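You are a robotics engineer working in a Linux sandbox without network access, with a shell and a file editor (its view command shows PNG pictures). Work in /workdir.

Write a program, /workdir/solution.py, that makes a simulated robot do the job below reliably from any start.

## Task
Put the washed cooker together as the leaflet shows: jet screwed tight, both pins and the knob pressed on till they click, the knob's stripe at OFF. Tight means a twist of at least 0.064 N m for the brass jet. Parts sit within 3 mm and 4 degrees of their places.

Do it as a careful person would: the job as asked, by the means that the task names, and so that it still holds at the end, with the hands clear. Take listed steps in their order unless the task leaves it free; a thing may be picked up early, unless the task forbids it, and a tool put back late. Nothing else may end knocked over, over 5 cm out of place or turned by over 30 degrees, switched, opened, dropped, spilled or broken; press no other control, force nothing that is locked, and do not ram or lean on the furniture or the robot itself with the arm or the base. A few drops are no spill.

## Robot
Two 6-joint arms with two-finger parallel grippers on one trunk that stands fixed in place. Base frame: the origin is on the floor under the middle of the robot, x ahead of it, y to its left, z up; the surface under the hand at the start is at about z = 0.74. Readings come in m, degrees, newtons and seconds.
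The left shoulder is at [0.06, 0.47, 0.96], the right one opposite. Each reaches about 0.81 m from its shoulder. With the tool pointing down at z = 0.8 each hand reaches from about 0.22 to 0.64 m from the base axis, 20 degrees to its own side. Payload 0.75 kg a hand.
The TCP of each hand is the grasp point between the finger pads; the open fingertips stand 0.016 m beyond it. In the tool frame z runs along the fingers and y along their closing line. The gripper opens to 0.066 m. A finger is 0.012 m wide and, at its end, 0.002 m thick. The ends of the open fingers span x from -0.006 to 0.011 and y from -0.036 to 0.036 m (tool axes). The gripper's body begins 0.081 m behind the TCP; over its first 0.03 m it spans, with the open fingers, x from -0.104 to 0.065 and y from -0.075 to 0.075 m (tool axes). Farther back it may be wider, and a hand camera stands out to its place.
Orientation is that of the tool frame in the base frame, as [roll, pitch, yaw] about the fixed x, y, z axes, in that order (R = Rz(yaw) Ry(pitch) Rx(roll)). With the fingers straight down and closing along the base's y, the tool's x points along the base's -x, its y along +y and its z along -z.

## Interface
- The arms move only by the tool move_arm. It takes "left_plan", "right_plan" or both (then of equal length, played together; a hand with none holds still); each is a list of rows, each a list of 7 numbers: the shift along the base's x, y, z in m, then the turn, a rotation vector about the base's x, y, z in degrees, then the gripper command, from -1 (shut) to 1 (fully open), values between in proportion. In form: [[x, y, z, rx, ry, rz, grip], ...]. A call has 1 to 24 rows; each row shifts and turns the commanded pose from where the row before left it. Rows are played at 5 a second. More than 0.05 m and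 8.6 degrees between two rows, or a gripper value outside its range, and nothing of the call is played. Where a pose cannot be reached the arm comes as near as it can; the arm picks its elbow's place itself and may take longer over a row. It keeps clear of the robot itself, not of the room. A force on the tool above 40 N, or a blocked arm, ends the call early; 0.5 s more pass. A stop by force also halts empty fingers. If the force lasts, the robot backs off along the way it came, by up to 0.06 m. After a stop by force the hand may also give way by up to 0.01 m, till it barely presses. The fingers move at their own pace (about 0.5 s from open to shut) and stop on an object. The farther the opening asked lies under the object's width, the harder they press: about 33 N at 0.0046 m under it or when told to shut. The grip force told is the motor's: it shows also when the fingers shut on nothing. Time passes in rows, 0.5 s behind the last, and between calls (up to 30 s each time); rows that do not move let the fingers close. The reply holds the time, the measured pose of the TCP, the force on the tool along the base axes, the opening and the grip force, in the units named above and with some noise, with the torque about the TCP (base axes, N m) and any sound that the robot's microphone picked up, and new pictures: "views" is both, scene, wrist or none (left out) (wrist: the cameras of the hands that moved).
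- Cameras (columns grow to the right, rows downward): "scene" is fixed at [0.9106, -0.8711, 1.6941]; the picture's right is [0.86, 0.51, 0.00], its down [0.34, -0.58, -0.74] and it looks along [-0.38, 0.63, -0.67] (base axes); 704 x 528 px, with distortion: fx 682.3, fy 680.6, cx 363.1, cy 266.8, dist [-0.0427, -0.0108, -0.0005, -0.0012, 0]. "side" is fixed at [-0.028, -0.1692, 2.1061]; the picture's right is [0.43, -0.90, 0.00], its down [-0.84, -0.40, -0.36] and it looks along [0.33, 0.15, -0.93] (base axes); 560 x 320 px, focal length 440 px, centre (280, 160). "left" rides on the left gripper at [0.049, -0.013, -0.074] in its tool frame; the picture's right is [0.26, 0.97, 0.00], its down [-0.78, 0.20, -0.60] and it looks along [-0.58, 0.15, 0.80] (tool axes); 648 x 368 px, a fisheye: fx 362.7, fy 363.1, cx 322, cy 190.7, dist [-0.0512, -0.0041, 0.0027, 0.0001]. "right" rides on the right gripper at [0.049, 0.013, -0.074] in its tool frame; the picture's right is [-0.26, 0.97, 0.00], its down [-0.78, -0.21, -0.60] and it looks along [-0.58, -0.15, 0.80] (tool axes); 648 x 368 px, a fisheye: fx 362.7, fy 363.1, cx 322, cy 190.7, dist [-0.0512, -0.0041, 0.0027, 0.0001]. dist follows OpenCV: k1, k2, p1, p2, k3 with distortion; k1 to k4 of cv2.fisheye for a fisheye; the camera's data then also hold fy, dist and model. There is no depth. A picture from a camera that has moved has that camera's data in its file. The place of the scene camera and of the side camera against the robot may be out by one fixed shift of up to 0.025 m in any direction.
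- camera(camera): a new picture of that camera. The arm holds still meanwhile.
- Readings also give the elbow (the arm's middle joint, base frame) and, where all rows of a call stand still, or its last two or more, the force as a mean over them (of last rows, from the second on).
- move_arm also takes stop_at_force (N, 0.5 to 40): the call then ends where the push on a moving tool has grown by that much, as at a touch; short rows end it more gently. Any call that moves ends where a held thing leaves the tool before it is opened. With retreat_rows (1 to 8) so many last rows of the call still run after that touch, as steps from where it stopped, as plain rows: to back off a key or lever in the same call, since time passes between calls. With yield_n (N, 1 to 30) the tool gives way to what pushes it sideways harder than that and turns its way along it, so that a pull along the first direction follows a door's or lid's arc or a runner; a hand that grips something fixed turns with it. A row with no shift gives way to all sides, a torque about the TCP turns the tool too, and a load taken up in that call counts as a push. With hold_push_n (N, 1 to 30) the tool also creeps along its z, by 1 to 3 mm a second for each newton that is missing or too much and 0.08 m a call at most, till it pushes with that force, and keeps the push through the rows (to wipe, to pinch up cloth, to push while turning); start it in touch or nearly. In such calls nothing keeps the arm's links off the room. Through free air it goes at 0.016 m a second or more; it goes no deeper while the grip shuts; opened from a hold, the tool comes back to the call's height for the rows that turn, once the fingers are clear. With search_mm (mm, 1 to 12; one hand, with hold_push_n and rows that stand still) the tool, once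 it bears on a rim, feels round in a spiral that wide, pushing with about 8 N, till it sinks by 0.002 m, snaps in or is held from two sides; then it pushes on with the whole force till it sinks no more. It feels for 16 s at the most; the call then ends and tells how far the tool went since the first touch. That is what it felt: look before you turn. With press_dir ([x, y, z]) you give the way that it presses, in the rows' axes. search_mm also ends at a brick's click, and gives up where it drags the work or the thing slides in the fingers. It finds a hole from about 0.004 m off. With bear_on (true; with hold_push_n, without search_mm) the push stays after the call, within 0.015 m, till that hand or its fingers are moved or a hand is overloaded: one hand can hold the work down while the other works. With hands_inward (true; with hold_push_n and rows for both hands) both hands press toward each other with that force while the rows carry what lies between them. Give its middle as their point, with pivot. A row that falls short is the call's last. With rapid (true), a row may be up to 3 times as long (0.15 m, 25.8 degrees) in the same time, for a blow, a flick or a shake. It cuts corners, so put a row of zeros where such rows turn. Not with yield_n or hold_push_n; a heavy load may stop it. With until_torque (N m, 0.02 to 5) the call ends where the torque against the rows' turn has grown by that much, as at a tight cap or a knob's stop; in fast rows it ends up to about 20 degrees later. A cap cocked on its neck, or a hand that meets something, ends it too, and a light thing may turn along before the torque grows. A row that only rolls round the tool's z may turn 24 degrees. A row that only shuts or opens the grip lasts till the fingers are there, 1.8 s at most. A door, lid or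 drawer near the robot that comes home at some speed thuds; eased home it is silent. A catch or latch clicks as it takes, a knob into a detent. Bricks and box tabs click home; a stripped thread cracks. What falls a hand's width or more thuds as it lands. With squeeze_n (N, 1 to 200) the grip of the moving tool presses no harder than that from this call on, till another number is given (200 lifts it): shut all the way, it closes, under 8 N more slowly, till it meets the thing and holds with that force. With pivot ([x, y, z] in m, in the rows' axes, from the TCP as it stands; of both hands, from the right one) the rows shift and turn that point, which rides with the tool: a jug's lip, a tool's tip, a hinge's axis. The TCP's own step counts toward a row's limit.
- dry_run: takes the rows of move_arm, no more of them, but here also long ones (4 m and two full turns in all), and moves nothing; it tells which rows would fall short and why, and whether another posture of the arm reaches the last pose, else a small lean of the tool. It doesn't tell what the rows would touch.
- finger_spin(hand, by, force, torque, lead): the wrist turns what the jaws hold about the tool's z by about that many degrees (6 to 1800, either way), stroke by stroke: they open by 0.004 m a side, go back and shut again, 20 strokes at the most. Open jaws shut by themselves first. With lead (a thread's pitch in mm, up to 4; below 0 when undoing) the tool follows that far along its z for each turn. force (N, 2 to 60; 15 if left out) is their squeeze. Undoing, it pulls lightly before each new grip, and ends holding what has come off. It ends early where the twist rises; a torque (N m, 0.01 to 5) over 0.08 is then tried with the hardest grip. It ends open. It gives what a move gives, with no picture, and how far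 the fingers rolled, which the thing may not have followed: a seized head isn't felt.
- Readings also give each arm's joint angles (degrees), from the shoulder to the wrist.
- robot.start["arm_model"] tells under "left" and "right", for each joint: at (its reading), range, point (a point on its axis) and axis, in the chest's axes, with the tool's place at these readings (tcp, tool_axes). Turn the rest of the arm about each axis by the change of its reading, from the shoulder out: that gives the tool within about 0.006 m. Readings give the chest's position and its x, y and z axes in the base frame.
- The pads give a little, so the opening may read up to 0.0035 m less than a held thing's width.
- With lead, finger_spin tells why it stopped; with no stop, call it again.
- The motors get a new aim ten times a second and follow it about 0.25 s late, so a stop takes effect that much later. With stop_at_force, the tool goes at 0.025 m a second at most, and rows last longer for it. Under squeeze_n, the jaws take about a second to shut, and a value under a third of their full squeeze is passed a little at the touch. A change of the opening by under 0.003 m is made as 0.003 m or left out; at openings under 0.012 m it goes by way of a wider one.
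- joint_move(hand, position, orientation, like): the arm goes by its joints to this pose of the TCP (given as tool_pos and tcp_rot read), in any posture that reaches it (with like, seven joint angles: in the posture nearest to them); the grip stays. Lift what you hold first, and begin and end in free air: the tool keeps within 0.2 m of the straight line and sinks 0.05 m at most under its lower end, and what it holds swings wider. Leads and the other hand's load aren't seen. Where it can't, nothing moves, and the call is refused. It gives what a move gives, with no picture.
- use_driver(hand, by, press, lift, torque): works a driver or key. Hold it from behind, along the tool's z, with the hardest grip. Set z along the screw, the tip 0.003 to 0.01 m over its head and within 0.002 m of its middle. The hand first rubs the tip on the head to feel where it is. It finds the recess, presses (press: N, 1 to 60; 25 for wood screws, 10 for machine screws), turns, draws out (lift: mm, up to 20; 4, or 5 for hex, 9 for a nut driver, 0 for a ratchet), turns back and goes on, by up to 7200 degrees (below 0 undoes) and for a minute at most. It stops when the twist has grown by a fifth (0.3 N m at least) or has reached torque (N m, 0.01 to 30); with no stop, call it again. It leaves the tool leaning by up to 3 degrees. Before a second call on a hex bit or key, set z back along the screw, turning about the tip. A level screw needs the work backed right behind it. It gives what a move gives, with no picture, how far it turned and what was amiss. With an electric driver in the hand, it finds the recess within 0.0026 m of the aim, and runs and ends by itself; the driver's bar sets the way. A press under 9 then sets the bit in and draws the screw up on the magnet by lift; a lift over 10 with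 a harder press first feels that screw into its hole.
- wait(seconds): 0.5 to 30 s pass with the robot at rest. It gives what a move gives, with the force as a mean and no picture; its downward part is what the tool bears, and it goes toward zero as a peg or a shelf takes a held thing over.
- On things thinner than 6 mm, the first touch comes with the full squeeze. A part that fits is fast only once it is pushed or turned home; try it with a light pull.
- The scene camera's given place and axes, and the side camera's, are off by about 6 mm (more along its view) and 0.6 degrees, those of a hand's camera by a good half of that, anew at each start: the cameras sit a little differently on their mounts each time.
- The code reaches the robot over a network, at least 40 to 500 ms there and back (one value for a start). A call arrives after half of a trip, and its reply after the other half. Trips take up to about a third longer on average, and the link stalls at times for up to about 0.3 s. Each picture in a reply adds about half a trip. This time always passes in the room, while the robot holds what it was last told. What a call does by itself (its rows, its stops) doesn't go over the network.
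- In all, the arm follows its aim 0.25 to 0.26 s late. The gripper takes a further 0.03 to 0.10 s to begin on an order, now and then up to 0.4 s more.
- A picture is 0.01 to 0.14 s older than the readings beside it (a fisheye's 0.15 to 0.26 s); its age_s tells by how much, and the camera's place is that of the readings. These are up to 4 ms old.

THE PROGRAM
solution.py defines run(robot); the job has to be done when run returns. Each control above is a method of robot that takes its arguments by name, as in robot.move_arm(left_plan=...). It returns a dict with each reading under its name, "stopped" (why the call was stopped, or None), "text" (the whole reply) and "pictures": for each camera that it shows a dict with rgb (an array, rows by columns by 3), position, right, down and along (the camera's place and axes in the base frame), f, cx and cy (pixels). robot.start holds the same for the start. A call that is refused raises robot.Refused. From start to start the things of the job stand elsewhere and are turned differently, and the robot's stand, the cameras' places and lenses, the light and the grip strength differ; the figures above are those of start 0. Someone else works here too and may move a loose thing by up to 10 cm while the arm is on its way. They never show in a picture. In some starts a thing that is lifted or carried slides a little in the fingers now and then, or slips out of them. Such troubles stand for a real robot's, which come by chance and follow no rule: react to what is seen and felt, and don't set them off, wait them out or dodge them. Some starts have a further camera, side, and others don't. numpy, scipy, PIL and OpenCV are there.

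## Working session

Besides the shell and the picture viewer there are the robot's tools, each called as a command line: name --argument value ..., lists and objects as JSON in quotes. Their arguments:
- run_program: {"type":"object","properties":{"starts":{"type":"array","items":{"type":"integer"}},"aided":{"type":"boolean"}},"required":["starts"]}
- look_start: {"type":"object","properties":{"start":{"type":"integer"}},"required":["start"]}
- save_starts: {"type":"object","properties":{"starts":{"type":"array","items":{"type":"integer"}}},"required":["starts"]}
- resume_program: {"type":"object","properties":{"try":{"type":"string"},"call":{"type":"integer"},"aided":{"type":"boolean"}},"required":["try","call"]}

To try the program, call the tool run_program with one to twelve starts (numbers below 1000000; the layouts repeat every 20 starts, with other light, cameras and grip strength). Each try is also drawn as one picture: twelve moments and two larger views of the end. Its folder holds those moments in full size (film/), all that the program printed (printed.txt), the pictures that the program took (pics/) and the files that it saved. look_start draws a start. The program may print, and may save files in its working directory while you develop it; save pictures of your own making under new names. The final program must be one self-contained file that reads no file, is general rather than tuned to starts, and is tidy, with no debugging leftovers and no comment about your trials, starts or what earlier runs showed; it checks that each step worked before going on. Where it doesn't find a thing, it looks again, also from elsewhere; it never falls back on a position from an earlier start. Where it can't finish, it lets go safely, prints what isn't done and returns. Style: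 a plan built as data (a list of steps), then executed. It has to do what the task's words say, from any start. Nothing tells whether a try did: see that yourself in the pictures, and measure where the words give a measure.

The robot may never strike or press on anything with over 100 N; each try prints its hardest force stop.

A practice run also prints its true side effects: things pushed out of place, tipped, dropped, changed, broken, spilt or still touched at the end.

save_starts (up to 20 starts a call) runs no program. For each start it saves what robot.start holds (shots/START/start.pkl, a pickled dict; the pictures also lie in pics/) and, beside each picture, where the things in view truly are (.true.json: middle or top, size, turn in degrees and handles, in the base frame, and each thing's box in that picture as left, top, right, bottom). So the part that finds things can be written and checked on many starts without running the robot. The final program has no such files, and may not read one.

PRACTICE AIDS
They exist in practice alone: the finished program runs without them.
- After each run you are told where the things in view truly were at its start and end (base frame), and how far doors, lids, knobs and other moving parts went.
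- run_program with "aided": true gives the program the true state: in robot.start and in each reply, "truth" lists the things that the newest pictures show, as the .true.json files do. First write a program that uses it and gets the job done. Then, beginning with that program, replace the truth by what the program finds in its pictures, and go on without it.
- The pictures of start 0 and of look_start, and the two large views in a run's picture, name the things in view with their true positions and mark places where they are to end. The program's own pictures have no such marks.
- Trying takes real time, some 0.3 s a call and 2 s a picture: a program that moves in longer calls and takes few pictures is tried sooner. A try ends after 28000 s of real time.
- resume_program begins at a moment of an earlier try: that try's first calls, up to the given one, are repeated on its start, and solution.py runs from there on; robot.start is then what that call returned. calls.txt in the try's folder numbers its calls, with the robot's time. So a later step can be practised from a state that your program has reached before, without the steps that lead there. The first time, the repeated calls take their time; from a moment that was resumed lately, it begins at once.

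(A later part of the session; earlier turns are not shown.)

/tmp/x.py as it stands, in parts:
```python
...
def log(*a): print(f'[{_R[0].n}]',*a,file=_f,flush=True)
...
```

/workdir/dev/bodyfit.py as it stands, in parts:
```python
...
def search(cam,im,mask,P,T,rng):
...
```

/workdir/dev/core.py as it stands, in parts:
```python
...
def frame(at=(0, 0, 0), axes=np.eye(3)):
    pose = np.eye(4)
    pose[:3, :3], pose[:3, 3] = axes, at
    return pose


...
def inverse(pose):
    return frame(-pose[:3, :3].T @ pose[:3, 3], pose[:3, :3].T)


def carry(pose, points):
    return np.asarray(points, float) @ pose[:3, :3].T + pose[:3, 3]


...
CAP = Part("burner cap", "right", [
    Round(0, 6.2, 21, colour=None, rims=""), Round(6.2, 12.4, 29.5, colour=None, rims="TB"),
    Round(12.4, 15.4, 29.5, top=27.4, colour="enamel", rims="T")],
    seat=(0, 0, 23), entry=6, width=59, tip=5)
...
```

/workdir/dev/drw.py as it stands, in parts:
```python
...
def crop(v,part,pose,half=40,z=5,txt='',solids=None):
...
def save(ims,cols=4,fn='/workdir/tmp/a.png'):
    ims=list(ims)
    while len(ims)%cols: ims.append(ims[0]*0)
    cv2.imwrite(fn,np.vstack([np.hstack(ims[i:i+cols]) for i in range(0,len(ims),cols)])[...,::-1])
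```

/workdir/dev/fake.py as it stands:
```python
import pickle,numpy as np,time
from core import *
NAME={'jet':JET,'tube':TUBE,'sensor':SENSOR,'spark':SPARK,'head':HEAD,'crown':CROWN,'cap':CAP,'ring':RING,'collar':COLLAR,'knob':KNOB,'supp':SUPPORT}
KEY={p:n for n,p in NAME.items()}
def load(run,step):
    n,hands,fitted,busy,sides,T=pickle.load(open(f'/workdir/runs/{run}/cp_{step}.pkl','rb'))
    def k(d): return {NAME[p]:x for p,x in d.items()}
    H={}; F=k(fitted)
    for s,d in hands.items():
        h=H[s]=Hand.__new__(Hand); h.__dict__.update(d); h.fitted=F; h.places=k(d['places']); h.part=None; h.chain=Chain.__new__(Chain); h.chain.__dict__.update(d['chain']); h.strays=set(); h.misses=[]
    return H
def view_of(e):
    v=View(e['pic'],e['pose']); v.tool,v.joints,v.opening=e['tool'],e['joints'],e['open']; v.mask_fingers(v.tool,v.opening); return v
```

View /workdir/tmp/a.png

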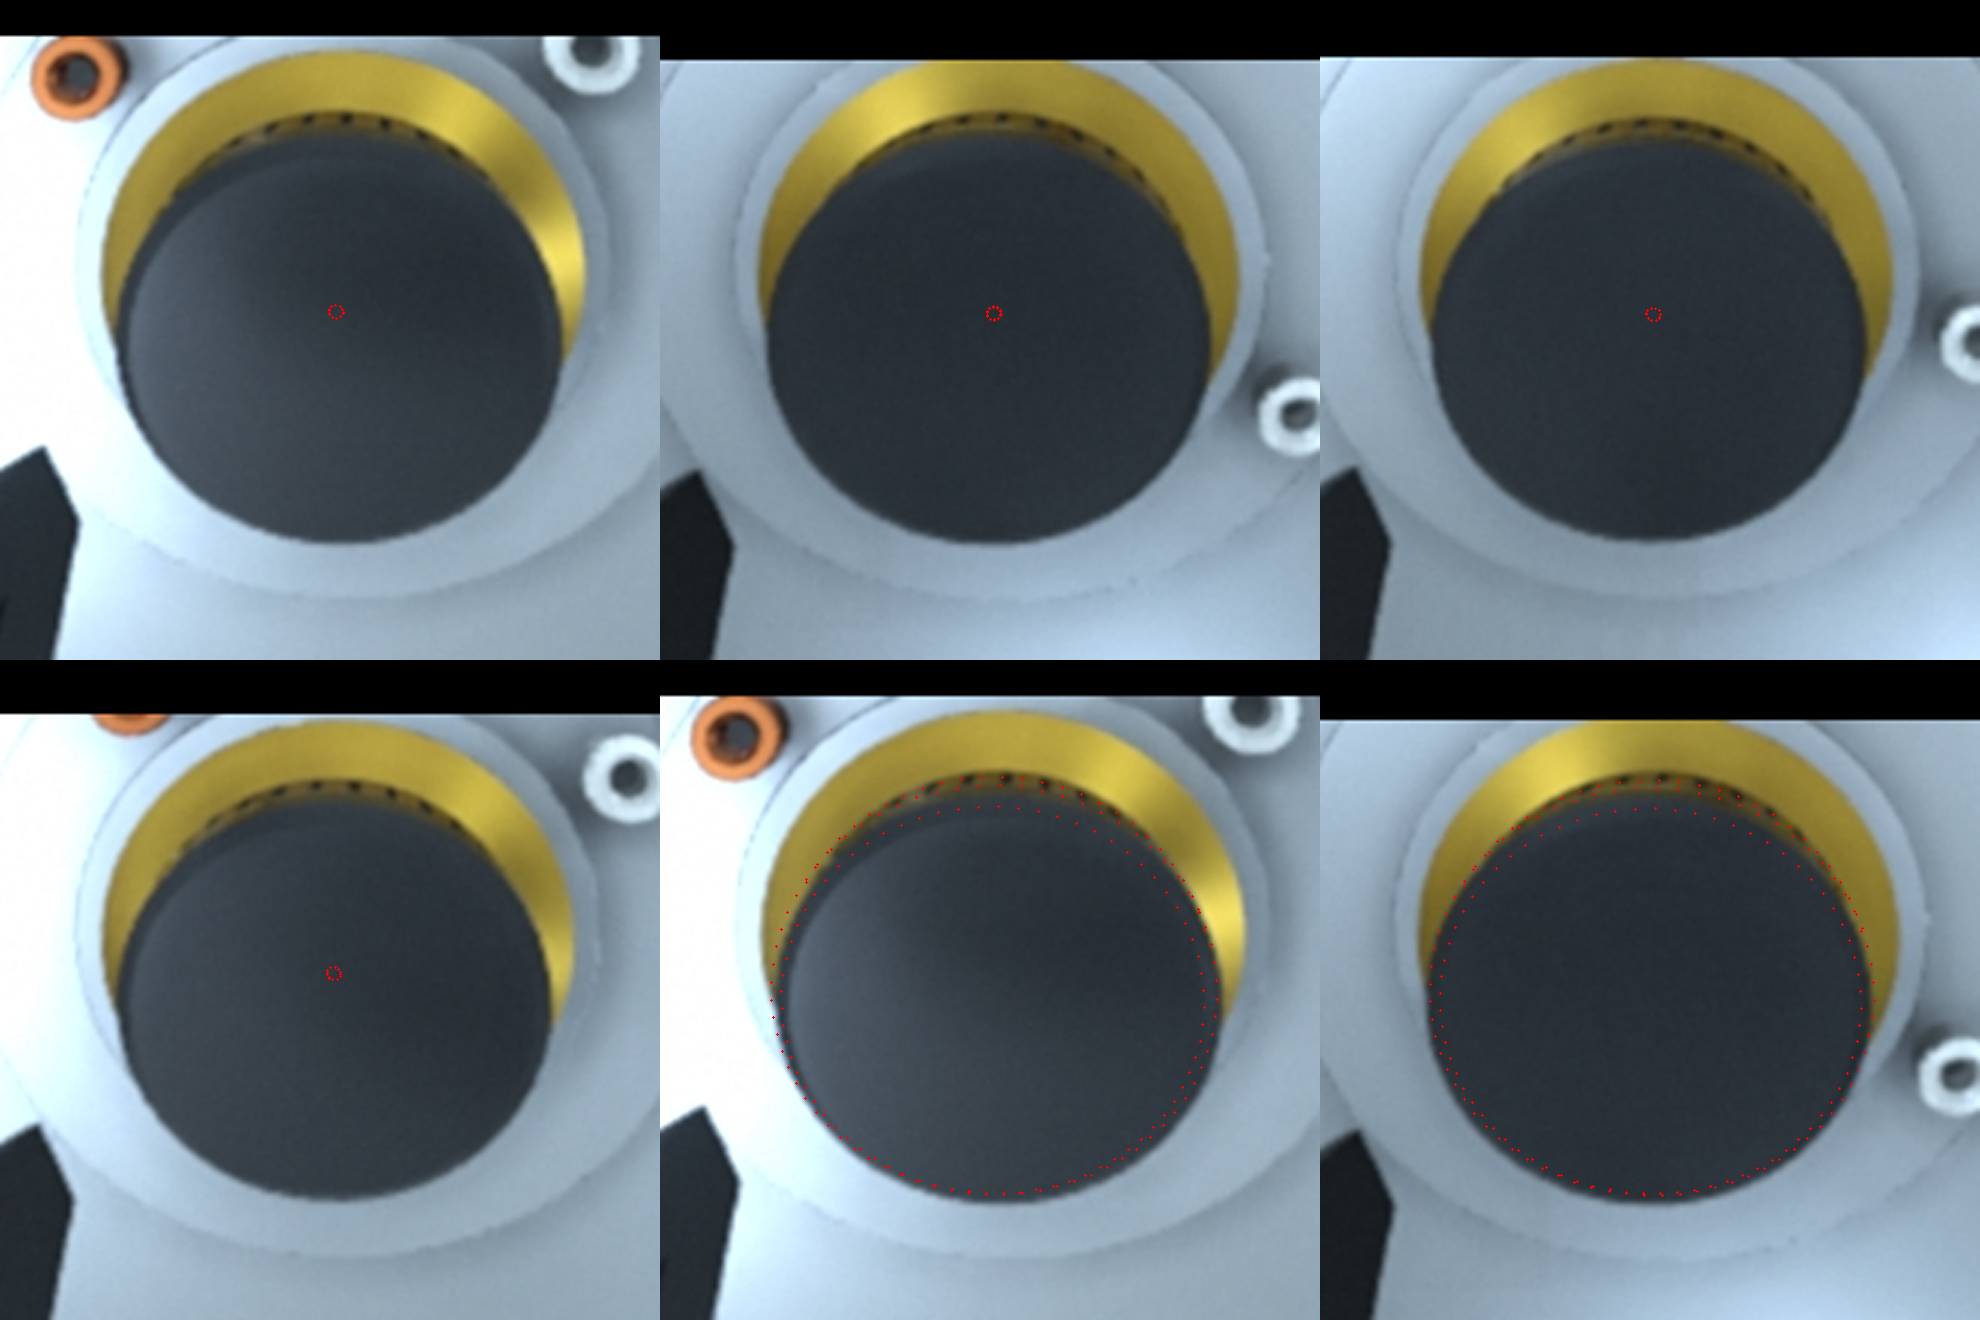

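```bash
cd /workdir/runs; grep -hE "STEP|again|RECOVER|DROP|inspect" 044_start62/log.txt | cut -c1-170 | head -20; echo; grep -hE "STEP|again|RECOVER|DROP|inspect|truth" 044_start56/log.txt | cut -c1-170
```

```text
[86] STEP head 295s
[131]   inspect [ 0.8 -0.2 -0.4] [ 0.3 -0.3 -0. ] 419/0.66 cooker 124/0.61 114/0. | T-seat [ 0.3 -1.   0.1] yaw 13 Ttilt 0
[131] STEP crown 382s
[149]   RECOVER  stopped in row 6 (right hand): the held thing left the tool; the commanded pose is now the {'name': 'brass burner crown', 'centre': [0.3, -0.397, 0.754],
[153]   again crown 1
[196]   inspect [-0.1 -0.2 -1.2] [ 0.1 -0.1  0. ] 375/0.80 cooker 283/0.61 305/0. | T-seat [-0.7 -1.   0.2] yaw 25 Ttilt 0
[196] STEP cap 490s
[234]   inspect [-0.4  0.2  1.6] [ 3.5 -5.8 -0. ] 174/0.52 cooker 195/0.62 209/0. | T-seat [0.3 0.  0.5] yaw 111 Ttilt 0
[240]   inspect [-0.7  0.   2.3] [ 4.4 -5.8  0. ] 182/0.54 cooker 204/0.70 193/0. | T-seat [0.3 0.  0.5] yaw 111 Ttilt 0
[240]   RECOVER  the burner cap sits askew 
[243]   again cap 1
[249]   inspect [-0.3  0.1  1.7] [ 2.3 -6.5  0. ] 177/0.53 cooker 158/0.57 218/0. | T-seat [0.3 0.  0.5] yaw 111 Ttilt 0
[255]   inspect [-0.7  0.1  2.4] [ 4.3 -5.6  0. ] 180/0.54 cooker 216/0.71 180/0. | T-seat [0.3 0.  0.5] yaw 111 Ttilt 0
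[294]   inspect [-0.4 -0.3  1.6] [ 3.  -6.8 -0. ] 179/0.53 cooker 172/0.58 209/0. | T-seat [ 0.3 -1.   0.5] yaw 134 Ttilt 0
[300]   inspect [-0.6 -0.4  1.8] [ 3.6 -6.3  0. ] 184/0.55 cooker 210/0.66 170/0. | T-seat [ 0.3 -1.   0.5] yaw 134 Ttilt 0
[300]   RECOVER  the burner cap sits askew 
[303]   again cap 2
[309]   inspect [-0.3 -0.4  1.5] [ 1.6 -7.8 -0. ] 175/0.53 cooker 170/0.62 207/0. | T-seat [ 0.3 -1.   0.5] yaw 134 Ttilt 0
[315]   inspect [-0.4 -0.4  1.6] [ 3.  -7.4  0. ] 179/0.54 cooker 203/0.66 173/0. | T-seat [ 0.3 -1.   0.5] yaw 134 Ttilt 0
[358]   inspect [-0.2 -0.2  1.6] [ 2.4 -5.9  0. ] 178/0.53 cooker 201/0.63 219/0. | T-seat [0.3 0.  0.5] yaw 158 Ttilt 0

[86] STEP head 323s
[86]   truth {'centre': [0.359, -0.199, 0.755], 'yaw': -90.0, 'tilt': 0, 'foot_top_z': [0.744, 0.767]}
[109]   DROP head 0.5 [414.2 -92.9 849.1]
[109]   RECOVER  dropped 
[112]   again head 1
[112]   truth {'centre': [0.411, -0.089, 0.821], 'yaw': -69.0, 'tilt': 0, 'foot_top_z': [0.81, 0.833]}
[169]   inspect [ 0.4 -0.  -0. ] [-0.2 -0.1  0. ] 422/0.70 cooker 130/0.69 117/0. | T-seat [ 1.3 -0.5  0.1] yaw 20 Ttilt 0
[169] STEP crown 485s
[169]   truth {'centre': [0.359, -0.301, 0.754], 'yaw': -90.0, 'tilt': 0, 'foot_top_z': [0.744, 0.765]}
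[193]   DROP crown 0.7 [460.9  -6.5 847.5]
[193]   RECOVER  dropped 
[196]   again crown 1
[196]   truth {'centre': [0.457, -0.027, 0.831], 'yaw': -127.0, 'tilt': 18, 'foot_top_z': [0.806, 0.857]}
[257]   inspect [ 0.3 -0.5 -0.3] [-0.1  0.1 -0. ] 424/0.83 cooker 221/0.65 246/0. | T-seat [ 1.3 -0.5  0.2] yaw -75 Ttilt 0
[257] STEP cap 634s
[257]   truth {'centre': [0.412, -0.386, 0.751], 'yaw': -90.0, 'tilt': 0, 'foot_top_z': [0.744, 0.759]}
[279]   DROP cap 0.45 [ 435.7 -224.9  859.8]
[279]   RECOVER  dropped 
[282]   again cap 1
[282]   truth {'centre': [0.412, -0.226, 0.751], 'yaw': 33.0, 'tilt': 180, 'foot_top_z': [0.744, 0.759]}
[327]   inspect [1.3 0.4 2.5] [-0.9 -0.1 -0. ] 178/0.57 cooker 168/0.65 220/0. | T-seat [ 2.3 -0.5  6.5] yaw 171 Ttilt 180
[327] STEP ring 762s
[327]   truth {'centre': [0.535, -0.25, 0.753], 'yaw': -91.0, 'tilt': 0, 'foot_top_z': [0.744, 0.762]}
[344]   RECOVER  stopped in row 11 (right hand): the held thing left the tool; the commanded pose is now th {'name': 'drip ring', 'centre': [0.476, -0.243, 0.753], 'size'
[348]   again ring 1
[348]   truth {'centre': [0.476, -0.243, 0.753], 'yaw': -90.0, 'tilt': 0, 'foot_top_z': [0.744, 0.762]}
[385]   DROP ring 0.5 [472.5 -80.4 867.1]
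[385]   RECOVER  dropped 
[388]   again ring 2
[388]   truth {'centre': [0.466, -0.097, 0.821], 'yaw': -86.0, 'tilt': 7, 'foot_top_z': [0.8, 0.842]}
[452]   inspect [ 0.3  1.5 -0. ] [-0.8 -0.1  0. ] 272/0.64 cooker 388/0.66 376/0. | T-seat [0.3 0.4 0.5] yaw 29 Ttilt 0
```

```bash
cd /workdir/dev; python3 - <<'EOF'
from fake import *; from drw import *
ims=[]
for r in '044_start53 044_start63 043_start45 043_start50 044_start56 044_start62'.split():
    L=pickle.load(open(f'/workdir/runs/{r}/log.pkl','rb'))
    e=[e for e in L if e['tag']=='inspect' and e['step']=='cap'][0]
    v=view_of(e); seat=e['cooker']@frame(CAP.seat)
    print(r,carry(inverse(seat),v.eye)*1e3)
    ims.append(crop(v,CAP,seat,half=105,z=3,txt=r))
save(ims,3)
EOF
```

```text
044_start53 [-92.02067932  13.4838551  123.00487508]
044_start63 [-89.02006332   2.13754756 121.14309312]
043_start45 [-116.08693239    3.75640092  101.49013257]
043_start50 [-95.77622751   1.44518668 120.63199165]
044_start56 [-102.39333306  -13.69198441  114.24994658]
044_start62 [-53.40558052   9.52375464 144.71617463]
```

View /workdir/tmp/a.png

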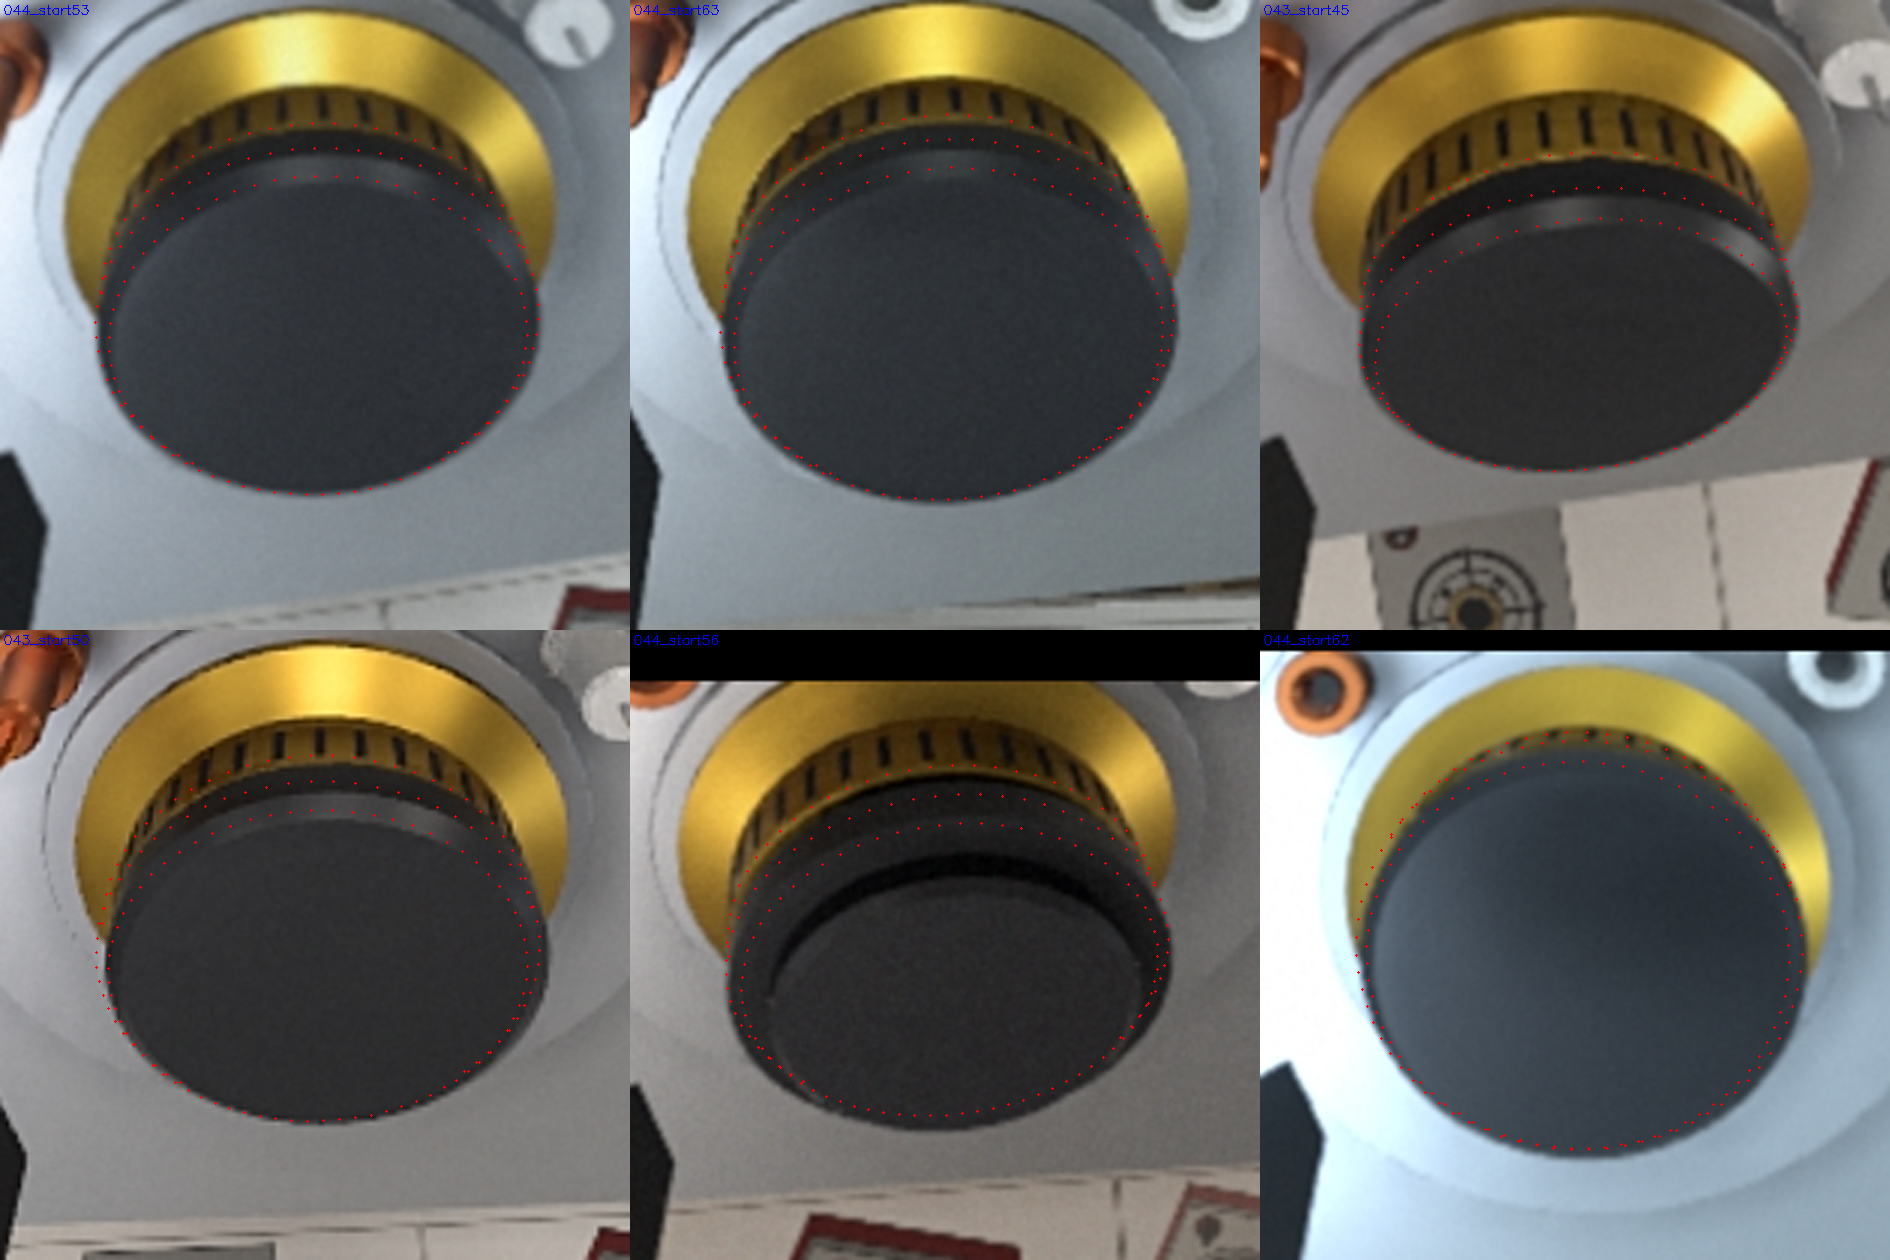

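```bash
cd /workdir/runs; awk '/STEP sensor /{f=1} /STEP spark /{f=0} f' 044_start53/log.txt | grep -E "STEP|again|RECOVER|dab|leg|pick|held|HEARD" | cut -c1-150 | head -90
```

```text
[273] STEP sensor 681s
[280]   leg 52 left seat (39,) 2s
[280]   pick lean 39 skew 0 azimuth -12 radial -42 facing -59 radial -53
[300]   held [-0.9  0.4 -0.5 -0.2 -0.   0.1] 77/0.72 1 open 7.5 T-err [-0.1  0.9 -0.2] Ttilt 1
[303]   held [-0.1 -0.1  0.1  0.1 -0.  -0.1] 72/0.68 1 open 7.5 T-err [-0.6  0.3  2.3] Ttilt 1
[310]   dab at [-0.2  0.   7. ] -> [ 0.6 -0.4  0.1] T-seat [-0.7 -1.   6.5] yaw 131 Ttilt 6
[315]   held [-1.2 -0.   0.   0.2 -2.5 -0.1] 67/0.65 1 open 7.5 T-err [0.3 0.  2.2] Ttilt 6
[318]   dab at [-0.2  0.5  7. ] -> [ 0.6 -0.1 -2.1] T-seat [0.3 0.  3.5] yaw 132 Ttilt 2
[323]   held [ 0.1 -0.1 -0.3  0.2  1.2 -0.1] 69/0.67 1 open 7.5 T-err [-0.1  0.8  1.5] Ttilt 2
[326]   dab at [-1.5  0.   7. ] -> [ 0.8  0.  -1.6] T-seat [-0.7  1.   4.5] yaw 133 Ttilt 5
[331]   held [-0.5  0.   0.4  0.1 -2.2 -0. ] 69/0.67 1 open 7.5 T-err [ 1.1 -0.6  1. ] Ttilt 5
[335]   dab at [1. 0. 7.] -> [ 2.4 -4.5  1.7] T-seat [-1.7 -5.   7.5] yaw 133 Ttilt 3
[340]   held [ 0.3  0.  -0.1  0.1  1.2 -0.1] 71/0.69 1 open 7.5 T-err [ 0.6 -0.4  1.3] Ttilt 2
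[343]   dab at [ 1. -0.  7.] -> [-0.   0.1 -1.8] T-seat [0.3 0.  4.5] yaw 134 Ttilt 1
[348]   held [ 0.4 -0.  -0.5  0.   2.5 -0. ] 76/0.72 1 open 7.5 T-err [0.2 0.3 1.2] Ttilt 1
[351]   dab at [-0.7 -1.   7. ] -> [ 0.8  1.3 -2. ] T-seat [-0.7  0.   3.5] yaw 134 Ttilt 3
[356]   held [-0.   0.  -0.1  0.  -0.  -0. ] 73/0.69 1 open 7.5 T-err [ 0.9 -0.5  1.2] Ttilt 4
[359]   dab at [-0.2 -1.3  7. ] -> [ 0.6  1.1 -1.5] T-seat [-0.7  0.   4.5] yaw 134 Ttilt 2
[364]   held [ 0.1 -0.  -0.2 -0.   0.8  0. ] 73/0.69 1 open 7.5 T-err [0.5 0.2 1.1] Ttilt 2
[367]   dab at [-0.7 -1.3  7. ] -> [ 0.3  1.2 -0.7] T-seat [-0.7  0.   5.5] yaw 134 Ttilt 3
[372]   held [ 0.  0. -0.  0.  0. -0.] 71/0.67 1 open 7.5 T-err [ 0.5 -0.   1.5] Ttilt 3
[376]   dab at [ 1.5 -0.2  7. ] -> [-1.   0.5 -1.5] T-seat [0.3 0.  4.5] yaw 134 Ttilt 1
[381]   held [ 0.5  0.  -0.5  0.   2.2 -0. ] 73/0.66 1 open 7.5 T-err [0.3 0.  1.3] Ttilt 1
[384]   dab at [ 0.  -1.2  7. ] -> [ 0.1  1.3 -0.7] T-seat [-0.7  0.   5.5] yaw 134 Ttilt 3
[389]   held [-0.1  0.  -0.1 -0.  -0.4  0. ] 72/0.67 1 open 7.5 T-err [ 0.7 -0.6  1. ] Ttilt 4
[393]   dab at [ 1.5 -0.5  7. ] -> [-0.7  0.6 -1.7] T-seat [ 0.3 -1.   4.5] yaw 134 Ttilt 1
[398]   held [ 1.  -0.1 -0.7  0.1  4.4 -0.1] 74/0.67 1 open 7.5 T-err [-0.2  0.6  1.1] Ttilt 1
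[401]   dab at [-0.2 -1.3  7. ] -> [-0.5  1.3 -1.9] T-seat [-0.7  1.   4.5] yaw 135 Ttilt 5
[403]   RECOVER  the flame sensor does not find its seat 
[405]   again sensor 1
[408]   held [-0.2  0.  -0.   0.  -0.4 -0. ] 74/0.67 1 open 7.5 T-err [-0.1 -0.4  0.9] Ttilt 5
[414]   dab at [-0.2 -0.   7. ] -> [ 0.2  0.4 -1.6] T-seat [-0.7  1.   4.5] yaw 135 Ttilt 4
[419]   held [ 0.1  0.  -0.2  0.   0.6 -0. ] 75/0.68 1 open 7.5 T-err [ 1.  -0.4  0.9] Ttilt 5
[422]   dab at [ 0.  -0.5  7. ] -> [ 0.   0.5 -0.8] T-seat [-0.7  1.   5.5] yaw 134 Ttilt 5
[427]   held [-0.  -0.  -0.1  0.  -0.1 -0. ] 74/0.67 1 open 7.5 T-err [ 0.1 -0.5  1.5] Ttilt 5
[430]   dab at [ 0.8 -0.2  7. ] -> [-0.2  0.5 -1.2] T-seat [-0.7  0.   4.5] yaw 135 Ttilt 2
[435]   held [ 0.7 -0.1 -0.6  0.1  3.5 -0.1] 76/0.68 1 open 7.5 T-err [ 0.3 -0.4  0.9] Ttilt 2
[442]   dab at [ 0. -1.  7.] -> [-0.5  1.4 -1.2] T-seat [-0.7  1.   5.5] yaw 134 Ttilt 6
[447]   held [ 0.  -0.  -0.1  0.   0.5 -0. ] 74/0.66 1 open 7.5 T-err [-0.1 -0.1  1. ] Ttilt 6
[450]   dab at [ 0. -1.  7.] -> [-0.4  1.3 -1. ] T-seat [-0.7  1.   4.5] yaw 134 Ttilt 6
[455]   held [ 0.1 -0.1 -0.1  0.1  0.3 -0.1] 77/0.69 1 open 7.5 T-err [ 0.7 -0.3  1.6] Ttilt 6
[459]   dab at [ 0.5 -0.7  7. ] -> [-0.7  0.8 -2. ] T-seat [-0.7  1.   4.5] yaw 134 Ttilt 5
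[464]   held [ 0.2 -0.  -0.5  0.1  1.8 -0.1] 77/0.67 1 open 7.5 T-err [ 0.5 -0.1  1.5] Ttilt 5
[468]   dab at [ 0.8 -0.7  7. ] -> [1.1 0.4 0.3] T-seat [ 0.3 -1.   6.5] yaw 134 Ttilt 6
[473]   held [ 0.1  0.1 -0.1 -0.1  0.   0.1] 73/0.63 33/0.35 26/0.26 21 open 7.5 T-err [ 0.6 -1.   0.8] Ttilt 5
[477]   dab at [-0.5 -1.   7. ] -> [-0.3  1.1 -1.5] T-seat [-0.7  1.   4.5] yaw 134 Ttilt 7
[482]   held [-0.1 -0.  -0.   0.  -0.4 -0. ] 78/0.67 1 open 7.5 T-err [ 0.3 -1.2  1.4] Ttilt 7
[485]   dab at [-0.2 -1.3  7. ] -> [-0.1  1.2 -1. ] T-seat [-0.7  1.   4.5] yaw 134 Ttilt 6
[490]   held [ 0.1  0.  -0.2 -0.   0.3  0. ] 77/0.66 1 open 7.5 T-err [ 0.3 -0.1  0.7] Ttilt 6
[493]   dab at [-0.2 -1.3  7. ] -> [-0.   1.3 -1.2] T-seat [-0.7  1.   4.5] yaw 134 Ttilt 6
[498]   held [ 0.3 -0.  -0.4  0.   1.7 -0. ] 75/0.65 26/0.25 24/0.24 21 open 7.5 T-err [ 0.4 -0.5  1.2] Ttilt 6
[501]   dab at [-0.2 -1.3  7. ] -> [ 0.4  1.2 -1.1] T-seat [-0.7  0.   5.5] yaw 134 Ttilt 5
[506]   held [-0.6  0.1  0.8 -0.2 -4.3  0.2] 76/0.68 1 open 7.5 T-err [ 1.2 -2.   0.5] Ttilt 5
[509]   dab at [-0.2 -1.3  7. ] -> [ 0.4  1.3 -1.4] T-seat [-0.7  0.   5.5] yaw 135 Ttilt 4
[511]   RECOVER  the flame sensor does not find its seat 
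[526]   again sensor 2
[530]   leg 52 left seat (39,) 2s
[530]   pick lean 39 skew 0 azimuth -12 radial -42 facing -47 radial -53
[550]   held [ 0.8  0.2 -1.4  0.   5.  -0. ] 80/0.73 1 open 7.5 T-err [-3.1  1.2 -0.2] Ttilt 0
[553]   held [-0.1 -0.1  0.   0.2 -0.1 -0.2] 75/0.68 1 open 7.5 T-err [-0.6  0.5  1. ] Ttilt 4
[557]   dab at [-0.3  0.   7. ] -> [ 3.9 -2.7  1.4] T-seat [-0.7 -5.   7.5] yaw 146 Ttilt 8
[562]   held [-1.1  0.   0.7  0.1 -3.9 -0.1] 78/0.71 1 open 7.5 T-err [ 0.3 -0.3  1.7] Ttilt 7
[566]   dab at [-0.3 -0.   7. ] -> [ 1.7 -0.2 -2.1] T-seat [0.3 0.  4.5] yaw 145 Ttilt 0
[571]   held [ 0.6  0.1 -0.8 -0.   3.   0. ] 77/0.70 1 open 7.5 T-err [ 0.4 -0.2  1.1] Ttilt 0
[573]   dab at [-0.8 -0.   7. ] -> [2.3 0.2 0.6] T-seat [ 0.3 -1.   6.5] yaw 145 Ttilt 1
[578]   held [ 0.8 -0.  -0.9 -0.   3.4  0. ] 79/0.72 1 open 7.5 T-err [-0.   1.   1.7] Ttilt 1
[580]   dab at [-0.7  0.   7. ] -> [2.9 0.2 1.7] T-seat [ 0.3 -1.   8.5] yaw 145 Ttilt 0
[585]   held [ 0.4  0.1  0.2 -0.1  0.4  0.1] 78/0.71 1 open 7.5 T-err [ 1.2 -0.1  0.9] Ttilt 1
[589]   dab at [-0.8 -0.   7. ] -> [ 1.4  0.1 -1. ] T-seat [-0.7  0.   5.5] yaw 145 Ttilt 3
[594]   held [-1.  -0.   0.2  0.1 -2.7 -0.1] 77/0.70 1 open 7.5 T-err [ 1.7 -1.1  1.8] Ttilt 7
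[599]   dab at [-1.3 -0.   7. ] -> [ 1.6  0.2 -0.7] T-seat [-0.7  1.   5.5] yaw 144 Ttilt 5
[604]   held [-0.3  0.  -0.2  0.  -0.2 -0. ] 77/0.70 1 open 7.5 T-err [ 1.1 -1.4  0.9] Ttilt 5
[607]   dab at [-1.2 -0.3  7. ] -> [ 0.4  0.5 -1. ] T-seat [-1.7  2.   4.5] yaw 143 Ttilt 11
[612]   held [-1.3 -0.   1.4  0.2 -6.9 -0.1] 78/0.72 1 open 7.5 T-err [ 2.7 -2.4  2. ] Ttilt 12
[615]   dab at [-0.7 -1.   7. ] -> [ 1.   1.1 -2.8] T-seat [-1.7  1.   3.5] yaw 144 Ttilt 9
[620]    HEARD snap
```

```bash
cd /workdir/runs; awk '/STEP ring/{f=1} /STEP sensorR/{f=0} f' 044_start53/log.txt | grep -vE "settle|see_cooker" | cut -c1-170 | head -70; grep STEP 044_start53/log.txt | tr '\n' ' '
```

```text
[940] STEP ring 2067s
[940]   truth {'centre': [0.564, -0.349, 0.753], 'yaw': -88.0, 'tilt': 0, 'foot_top_z': [0.744, 0.762]}
[943]     examine 1 0.64 0.64 at [ 565.5 -341.8  751.4] tilt 0 119
[943]   found right [ 565.5 -341.8  742.9] T-err [-6.7 -2.3 -1.1] Ttilt 0 looks 1
[943]   leg 22 right seat (0,) 1s
[943]   pick lean 0 skew 0 azimuth 60 radial 14 facing 74 radial 42
[952]   sink [ 1.2  0.6  1.8  0.2 -0.  -0.3] F [-1.8, 0.8, 6.9] 72/0.53 223/0.57
[959]   held [ 3.6 -0.  -1.5  0.1 -0.4  2. ] 40/0.52 18/0.17 19/0.19 21 open 1.9 T-err [-6.7 -0.9  1.2] Ttilt 1
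[962]   held [ 1.8  0.9  2.3 -0.7 -0.4  0.3] 43/0.56 24/0.22 56/0.67 21 open 1.1 T-err [-1.   0.3  2.9] Ttilt 0
[976]   sink [ 0.2 -0.2  3.6  0.2 -0.4 -0.2] F [1.6, 2.3, 9.4] T-seat [1.3 0.  0.5] yaw 9 Ttilt 1
[982]   held [ 0.3  0.6 -0.1  0.1  0.7  0. ] 53/0.69 1 open 1.1 T-err [-1.7 -0.2  3.7] Ttilt 1
[996]   sink [ 0.3  0.8  3.6  0.4 -0.3  0. ] F [3.8, 5.1, 8.2] T-seat [1.3 0.  0.5] yaw 9 Ttilt 1
[1002]   held [ 0.4 -0.7  0.3 -0.1  0.3  0. ] 49/0.62 19/0.18 14/0.14 21 open 1.1 T-err [-0.9 -0.9  4.4] Ttilt 1
[1014]   sink [ 1.5  2.   6.4  0.7 -0.9 -0.1] F [8.2, 11.5, 4.9] T-seat [3.3 3.  2.5] yaw 9 Ttilt 2
[1020]   held [ 0.2 -0.5  0.  -0.1  0.5  0. ] 50/0.64 16/0.15 15/0.16 21 open 1.1 T-err [-0.8 -0.9  3.7] Ttilt 1
[1032]   sink [ 1.   0.4  3.3  0.4 -0.4  0.1] F [5.1, 7.2, 10.8] T-seat [ 0.3  1.  -0.5] yaw 9 Ttilt 2
[1038]   held [ 0.5 -0.1  0.5 -0.2  0.3  0.1] 53/0.69 1 open 1.1 T-err [-0.9 -0.9  3.9] Ttilt 1
[1054]   sink [ 0.3  0.3  3.1  0.3 -0.3 -0.4] F [2.1, 1.5, 9.0] T-seat [ 1.3  0.  -0.5] yaw 9 Ttilt 1
[1057]   RECOVER  the drip ring does not go down 
[1059]   again ring 1
[1062]   held [ 0.1  0.1  0.  -0.   0.2  0. ] 50/0.65 22/0.20 31/0.34 21 open 1.1 T-err [-1.3 -0.8  4.3] Ttilt 1
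[1078]   sink [ 0.8  0.3  3.   0.4 -0.4 -0.3] F [5.0, 6.0, 10.6] T-seat [ 1.3  1.  -0.5] yaw 9 Ttilt 1
[1084]   held [-0.9 -0.6  0.   0.1 -3.2 -0. ] 30/0.36 31/0.28 35/0.36 21 open 1.1 T-err [ 0.2 -0.9 19.5] Ttilt 4
[1085]    STOP stopped in row 6 (right hand): the held thing left the tool; the commanded pose 
[1085]   RECOVER  stopped in row 6 (right hand): the held thing left the tool; the commanded pose is now the {'name': 'drip ring', 'centre': [0.503, -0.073, 0.822], 'size
[1089]   again ring 2
[1095]   inspect [-2.7  0.4  2.3] [-2.  6. -0.] 161/0.34 cooker 419/0.64 469/0. | T-seat [-13.7  -3.    0.5] yaw 8 Ttilt 2
[1098]   find_cooker right [-0.1 -0.   0.   0.   0.  -0.4]
[1104]   inspect [-1.1  0.2  0.1] [-1.7  5.5 -0. ] 157/0.34 cooker 472/0.68 449/0. | T-seat [-13.7  -3.    0.5] yaw 8 Ttilt 2
[1107]   find_cooker right [-0.5 -0.3  0.   0.   0.   0.1]
[1107]   truth {'centre': [0.503, -0.073, 0.822], 'yaw': -82.0, 'tilt': 2, 'foot_top_z': [0.81, 0.834]}
[1113]     examine 2 0.50 0.50 at [501.7 -64.6 821.6] tilt 1 -177
[1113]   found right [501.8 -64.6 813.1] T-err [0.3 1.2 3.1] Ttilt 2 looks 2
[1113]   leg 23 right seat (0,) 1s
[1113]   pick lean 0 skew 0 azimuth 72 radial 43 facing 73 radial 42
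[1121]   sink [ 1.5  0.7  2.   0.4 -0.7 -0.5] F [1.7, 0.6, 2.5] 66/0.50 310/0.50
[1128]   held [ 0.7  0.5  0.9 -0.2 -0.9  0.1] 55/0.61 26/0.23 47/0.51 21 open 1.1 T-err [-0.1  0.7  2. ] Ttilt 1
[1131]   held [ 0.1 -0.1  0.3 -0.1 -0.1 -0. ] 54/0.62 26/0.22 14/0.13 21 open 1.1 T-err [-0.3  0.7  0.6] Ttilt 0
[1143]   sink [ 0.2 -0.   0.7  0.3 -0.4 -0.4] F [2.6, 2.9, 6.7] T-seat [ 0.3 -1.   0.5] yaw 9 Ttilt 0
[1143]   before let go [-0.6 -0.5  1.1] push 0.0
[1146]   left T-seat [ 0.3 -1.   0.5] yaw 9 Ttilt 0 -> T-seat [ 0.3 -1.   0.5] yaw 9 Ttilt 0
[1152]   inspect [ 1.  -1.  -0.2] [-0.   0.1 -0. ] 274/0.60 cooker 430/0.66 483/0. | T-seat [ 0.3 -1.   0.5] yaw 9 Ttilt 0
[89] STEP jet 307s [128] STEP jetT 392s [231] STEP tube 621s [273] STEP sensor 681s [632] STEP spark 1510s [760] STEP sensorS 1724s [790] STEP sparkS 1768s [816] STEP head 1809s [861] STEP crown 1906s [902] STEP cap 1994s [940] STEP ring 2067s [1152] STEP sensorR 2520s [1161] STEP sparkR 2533s [1170] STEP collar 2546s [1218] STEP knob 2660s [1300] STEP knobR 2881s [1306] STEP supp 2890s [1349] STEP sensorR 3001s [1396] STEP sparkR 3098s 
```

```bash
cd /workdir/runs; grep -lE "left the tool|slipped out" 03[1-9]*/log.txt 04*/log.txt | while read f; do echo "== $f"; grep -nE -B4 "STOP.*left the tool|slipped out" $f | cut -c1-150 | tail -6; done 2>/dev/null | head -120; ls -d 03[1-9]* 04* | wc -l
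```

```text
== 031_start0/log.txt
155-[612]   found right [ 474.4 -365.2  746. ] T-err [13.  -1.7  2. ] Ttilt 0 looks 1
156-[612]   pick lean 33 azimuth 60 radial 14 facing 45 radial 48
157-[615]   settle 2 [ 0.6 -0.7 -0.4 -0.1 -0.1  0.1]
158-[621]   sink [-1.2  0.5 -0.7 -0.1 -0.   0.1] F [-1.6, -0.2, 3.2] 101/0.68 229/0.71
159:[626]    STOP stopped in row 11 (right hand): the held thing left the tool; the commanded pose is now the measured one
== 031_start10/log.txt
72-[485]   held [ 0.2 -0.2  3.8  0.2 -7.9 -0.3] 31/0.44 17/0.30 22/0.39 28 open 12.0 T-err [-7.9 -8.3  1.6] yaw -2 Ttilt 4
73-[485]   RECOVER <run_path>.Setback: the right arm cannot reach [0.4 0.  0.9]
74-[487]   RECOVER <run_path>.Setback: the right arm cannot reach [0.4 0.  0.9]
75-[489]   RECOVER <run_path>.Setback: the right arm cannot reach [0.4 0.  0.9]
76:[491]    STOP stopped in row 4 (right hand): the held thing left the tool; the commanded pose is now the measured one
== 035_start3/log.txt
46-left_joint angles: [14.6, -12.0, 0.0, 121.0, -0.9, 70.4, 1.1]
47-left_elbow: [0.056, 0.471, 1.266]
48-right_t
49-[202]    seen [-0.6  0.1  1.5] yaw err 0.3 101/0.72
50:[203]    STOP stopped in row 3 (right hand): the held thing left the tool; the commanded pose is now the measured one
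== 036_start18/log.txt
16-[89]   pick lean 12 azimuth 36 radial 26 facing 98 radial 51
17-[93]   settle 3 [ 0.2  0.2 -1.   0.2 -0.  -0.1]
18-[99]   sink [ 0.9 -0.2  1.1 -0.1 -0.1 -0.9] F [-4.1, -3.5, 4.1] 72/0.62 242/0.69
19-[106]   held [-6.5 -0.3  0.7 -0.5  0.1 -3.5] 30/0.40 15/0.16 19/0.20 21 open 1.8 T-err [-1.2 -1.7  0.5] Ttilt 0
20:[107]    STOP stopped in row 8 (right hand): the held thing left the tool; the commanded pose 
== 037_start24/log.txt
131-[462]   settle 3 [0.  0.2 0.3 0.  0.2 0.3]
132-[469]   sink [ 0.8  0.4  3.4  0.4 -0.2  0.2] F [-3.4, -4.0, 8.7] T-seat [1.3 0.1 0.1] yaw -31 Ttilt 3
133-[474]   held [ 1.2  0.   1.9 -0.   0.2  0. ] 185/0.69 1 open 46.1 T-err [-1.2 -0.  25. ] Ttilt 0
134-[474]   see_cooker True [0.1 0.  0.  0.  0.  0.1] 151/0.74
135:[475]    STOP stopped in row 1 (right hand): the held thing left the tool; the commanded pose 
== 037_start25/log.txt
193-[659]   settle 7 [ 0.9  2.4 10.5  0.1 -0.   0. ]
194-[660]   sink [ 0.3  2.  51.3 -0.2  0.3  0.4] F [-1.7, -1.3, -3.9] T-seat [-1.7  1.  35.5] yaw 63 Ttilt 4
195-[665]   held [ 1.4 -0.4  9.1 -1.   3.8 -0.3] 18/0.23 28/0.27 26/0.29 21 open 1.2 T-err [1.6 1.4 5.4] Ttilt 4
196-[665]   see_cooker True [0.2 0.  0.  0.  0.  0.2] 282/0.67
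197:[666]    STOP stopped in row 5 (right hand): the held thing left the tool; the commanded pose 
== 037_start28/log.txt
46-[180]   stroke 20 False [13.7 13.7] T [-8  8] turned -56.0 T-seat [ 0.4 -0.3  0. ] yaw -48 Ttilt 0
47-[183]   stroke 36 False [13.6 13.6] T [-4 17] turned -70.0 T-seat [ 0.4 -0.3  0. ] yaw -118 Ttilt 0
48-[186]    STOP stopped in row 4 (right hand): the torque grew by the amount asked; the commande
49-[186]   stroke 28 True [13.6 13.6] T [  0 -13] turned -11.0 T-seat [ 0.4 -0.3  0. ] yaw -129 Ttilt 0
50:[189]    STOP stopped in row 3 (right hand): the held thing left the tool; the commanded pose 
== 037_start29/log.txt
78:[281]    STOP stopped in row 5 (right hand): the held thing left the tool; the commanded pose 
79-[281]   RECOVER  stopped in row 5 (right hand): the held thing left the tool; the commanded pose is now the None
80-[287]   see_cooker False [0. 0. 0. 0. 0. 0.] 91/0.27
81-[289]   settle 2 [-0.5  0.4 -0.7 -0.  -0.1 -0. ]
82-[295]   sink [ 0.2 -0.8  1.  -0.1 -0.1  0.2] F [-9.5, -9.4, 0.3] 91/0.27
83:[298]    STOP stopped in row 5 (right hand): the held thing left the tool; the commanded pose 
== 037_start38/log.txt
256-[863]   sink [ 0.  -1.1  6.3 -0.4 -0.1  0.1] F [0.5, -0.2, 17.8] T-seat [ 49.7 193.5  -8.7] yaw -30 Ttilt 0
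257-[868]   held [ 0.9 -0.8  0.5 -0.1  2.  -0.3] 114/0.57 92/0.52 140/0.69 21 open 10.9 T-err [-0.5  0.6  5.2] yaw 0 Ttilt 1
258-[868]   see_cooker False [0. 0. 0. 0. 0. 0.] 25/0.77
259-[871]   find_cooker left [-0.  -0.1  0.   0.   0.  -0.1]
260:[872]    STOP stopped in row 16 (left hand): the held thing left the tool; the commanded pose 
== 038_start31/log.txt
139:[460]    STOP stopped in row 5 (right hand): the held thing left the tool; the commanded pose 
140-[460] S first 36 sq 200 thr 0.25 open 12.0->0.0 ff 32.6 before [-1.3 -1.4 -0.7] shut [-2.7  1.4 -0.5] after [3.6 3.2 3.4] at 4 T 0.0 turned 0.0 0.
141-[463]   left T-seat [ 0.5 -0.4  0. ] yaw 174 Ttilt 0 -> T-seat [ 0.5 -0.4  0. ] yaw 174 Ttilt 0
142-[466]   settle 2 [-0.4 -0.3 -0.1 -0.3  0.1 -0.1]
143-[471]   sink [ 0.3  0.2  0.3  0.1  0.2 -0.1] F [1.7, 2.1, 3.1] 266/0.60
144:[474]    STOP stopped in row 3 (right hand): the held thing left the tool; the commanded pose 
== 043_start45/log.txt
277-[817]   held [-1.8 -0.7  0.6  0.5 -0.5  0.6] 256/0.60 76/0.20 196/0.41 21 open 5.4 T-err [0.9 1.  1.7] yaw 0 Ttilt 1
278-[821]   RECOVER  the pan support is not to be seen in the hand 
279-[823]   again supp 1
280-[826]   RECOVER  the pan support is not to be seen in the hand 
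281:[829]    STOP stopped in row 8 (left hand): the held thing left the tool; the commanded pose i
== 044_start53/log.txt
404-[1067]   settle 5 [ 0.1 -0.4  0.5 -0.1  0.1 -0. ]
405-[1078]   sink [ 0.8  0.3  3.   0.4 -0.4 -0.3] F [5.0, 6.0, 10.6] T-seat [ 1.3  1.  -0.5] yaw 9 Ttilt 1
406-[1084]   held [-0.9 -0.6  0.   0.1 -3.2 -0. ] 30/0.36 31/0.28 35/0.36 21 open 1.1 T-err [ 0.2 -0.9 19.5] Ttilt 4
407-[1084]   see_cooker True [ 0.1 -0.1  0.   0.   0.  -0. ] 336/0.69
408:[1085]    STOP stopped in row 6 (right hand): the held thing left the tool; the commanded pose 
== 044_start56/log.txt
105-[330]   leg 25 right seat (0,) 1s
106-[330]   pick lean 0 skew 0 azimuth 72 radial 24 facing -253 radial 50
107-[333]   settle 2 [-0.2  0.3  0.3 -0.1 -0.  -0.1]
108-[339]   sink [-0.7  0.1  1.2  0.2 -0.  -0. ] F [-4.4, -2.8, 6.8] 70/0.61 238/0.68
109:[344]    STOP stopped in row 11 (right hand): the held thing left the tool; the commanded pose
== 044_start62/log.txt
34-[134]   leg 13 right seat (0,) 1s
35-[134]   pick lean 0 skew 0 azimuth 12 radial 17 facing 48 radial 48
36-[138]   settle 3 [ 0.2 -0.5 -0.6  0.  -0.1  0.1]
37-[144]   sink [-0.5 -0.7  0.   0.1 -0.2 -0.2] F [0.7, -1.4, 3.6] 216/0.76 464/0.79
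38:[149]    STOP stopped in row 6 (right hand): the held thing left the tool; the commanded pose 
59
```

```bash
cd /workdir/runs; python3 - <<'EOF'
import glob,re,numpy as np
rows=[]
for f in sorted(glob.glob('04*/log.txt')+glob.glob('039*/log.txt')):
    step=''
    for l in open(f):
        m=re.search(r'STEP (\w+)',l)
        if m: step=m[1]
        m=re.search(r'dab at \[(.*?)\] -> \[(.*?)\] T-seat \[(.*?)\].*Ttilt (\d+)',l)
        if m:
            a,b,c=(np.array(m[k].split(),float) for k in(1,2,3)); rows.append((step,f[:12],a,b,c,int(m[4])))
for st in('jet','sensor','spark','knob'):
    print(st)
    R=sorted([r for r in rows if r[0]==st and 'start53' not in r[1]],key=lambda r:r[3][2])
    print(' '.join(f"{r[3][2]:.1f}/{r[4][2]:.1f}/{np.hypot(*(r[3]+r[2])[:2]):.1f}" for r in R))
EOF
```

```text
jet
-3.7/3.0/0.5 -3.6/3.0/0.2 -3.4/3.0/0.6 -3.2/3.0/0.6 -3.1/3.0/0.9 -3.1/3.0/0.5 -3.1/3.0/0.9 -3.1/3.0/0.4 -2.7/3.0/0.2 -0.3/6.0/1.6
sensor
-5.5/0.5/0.3 -4.4/3.5/1.3 -4.1/3.5/1.0 -3.3/3.5/0.3 -2.8/3.5/0.2 -2.5/4.5/0.5 -2.3/5.5/0.4 -1.6/5.5/0.7 -1.3/5.5/0.4 -1.2/5.5/0.9 -0.1/7.5/3.6 1.4/7.5/3.4
spark
-3.2/5.5/0.8 -3.0/5.5/0.5 -2.8/5.5/0.4 -2.5/5.5/0.6 -2.4/5.5/0.6 -1.9/5.5/0.2
knob
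-8.4/2.3/0.8 -7.8/1.3/1.6 -7.6/2.3/0.8 -7.3/1.3/1.2 -7.1/2.3/0.8
```

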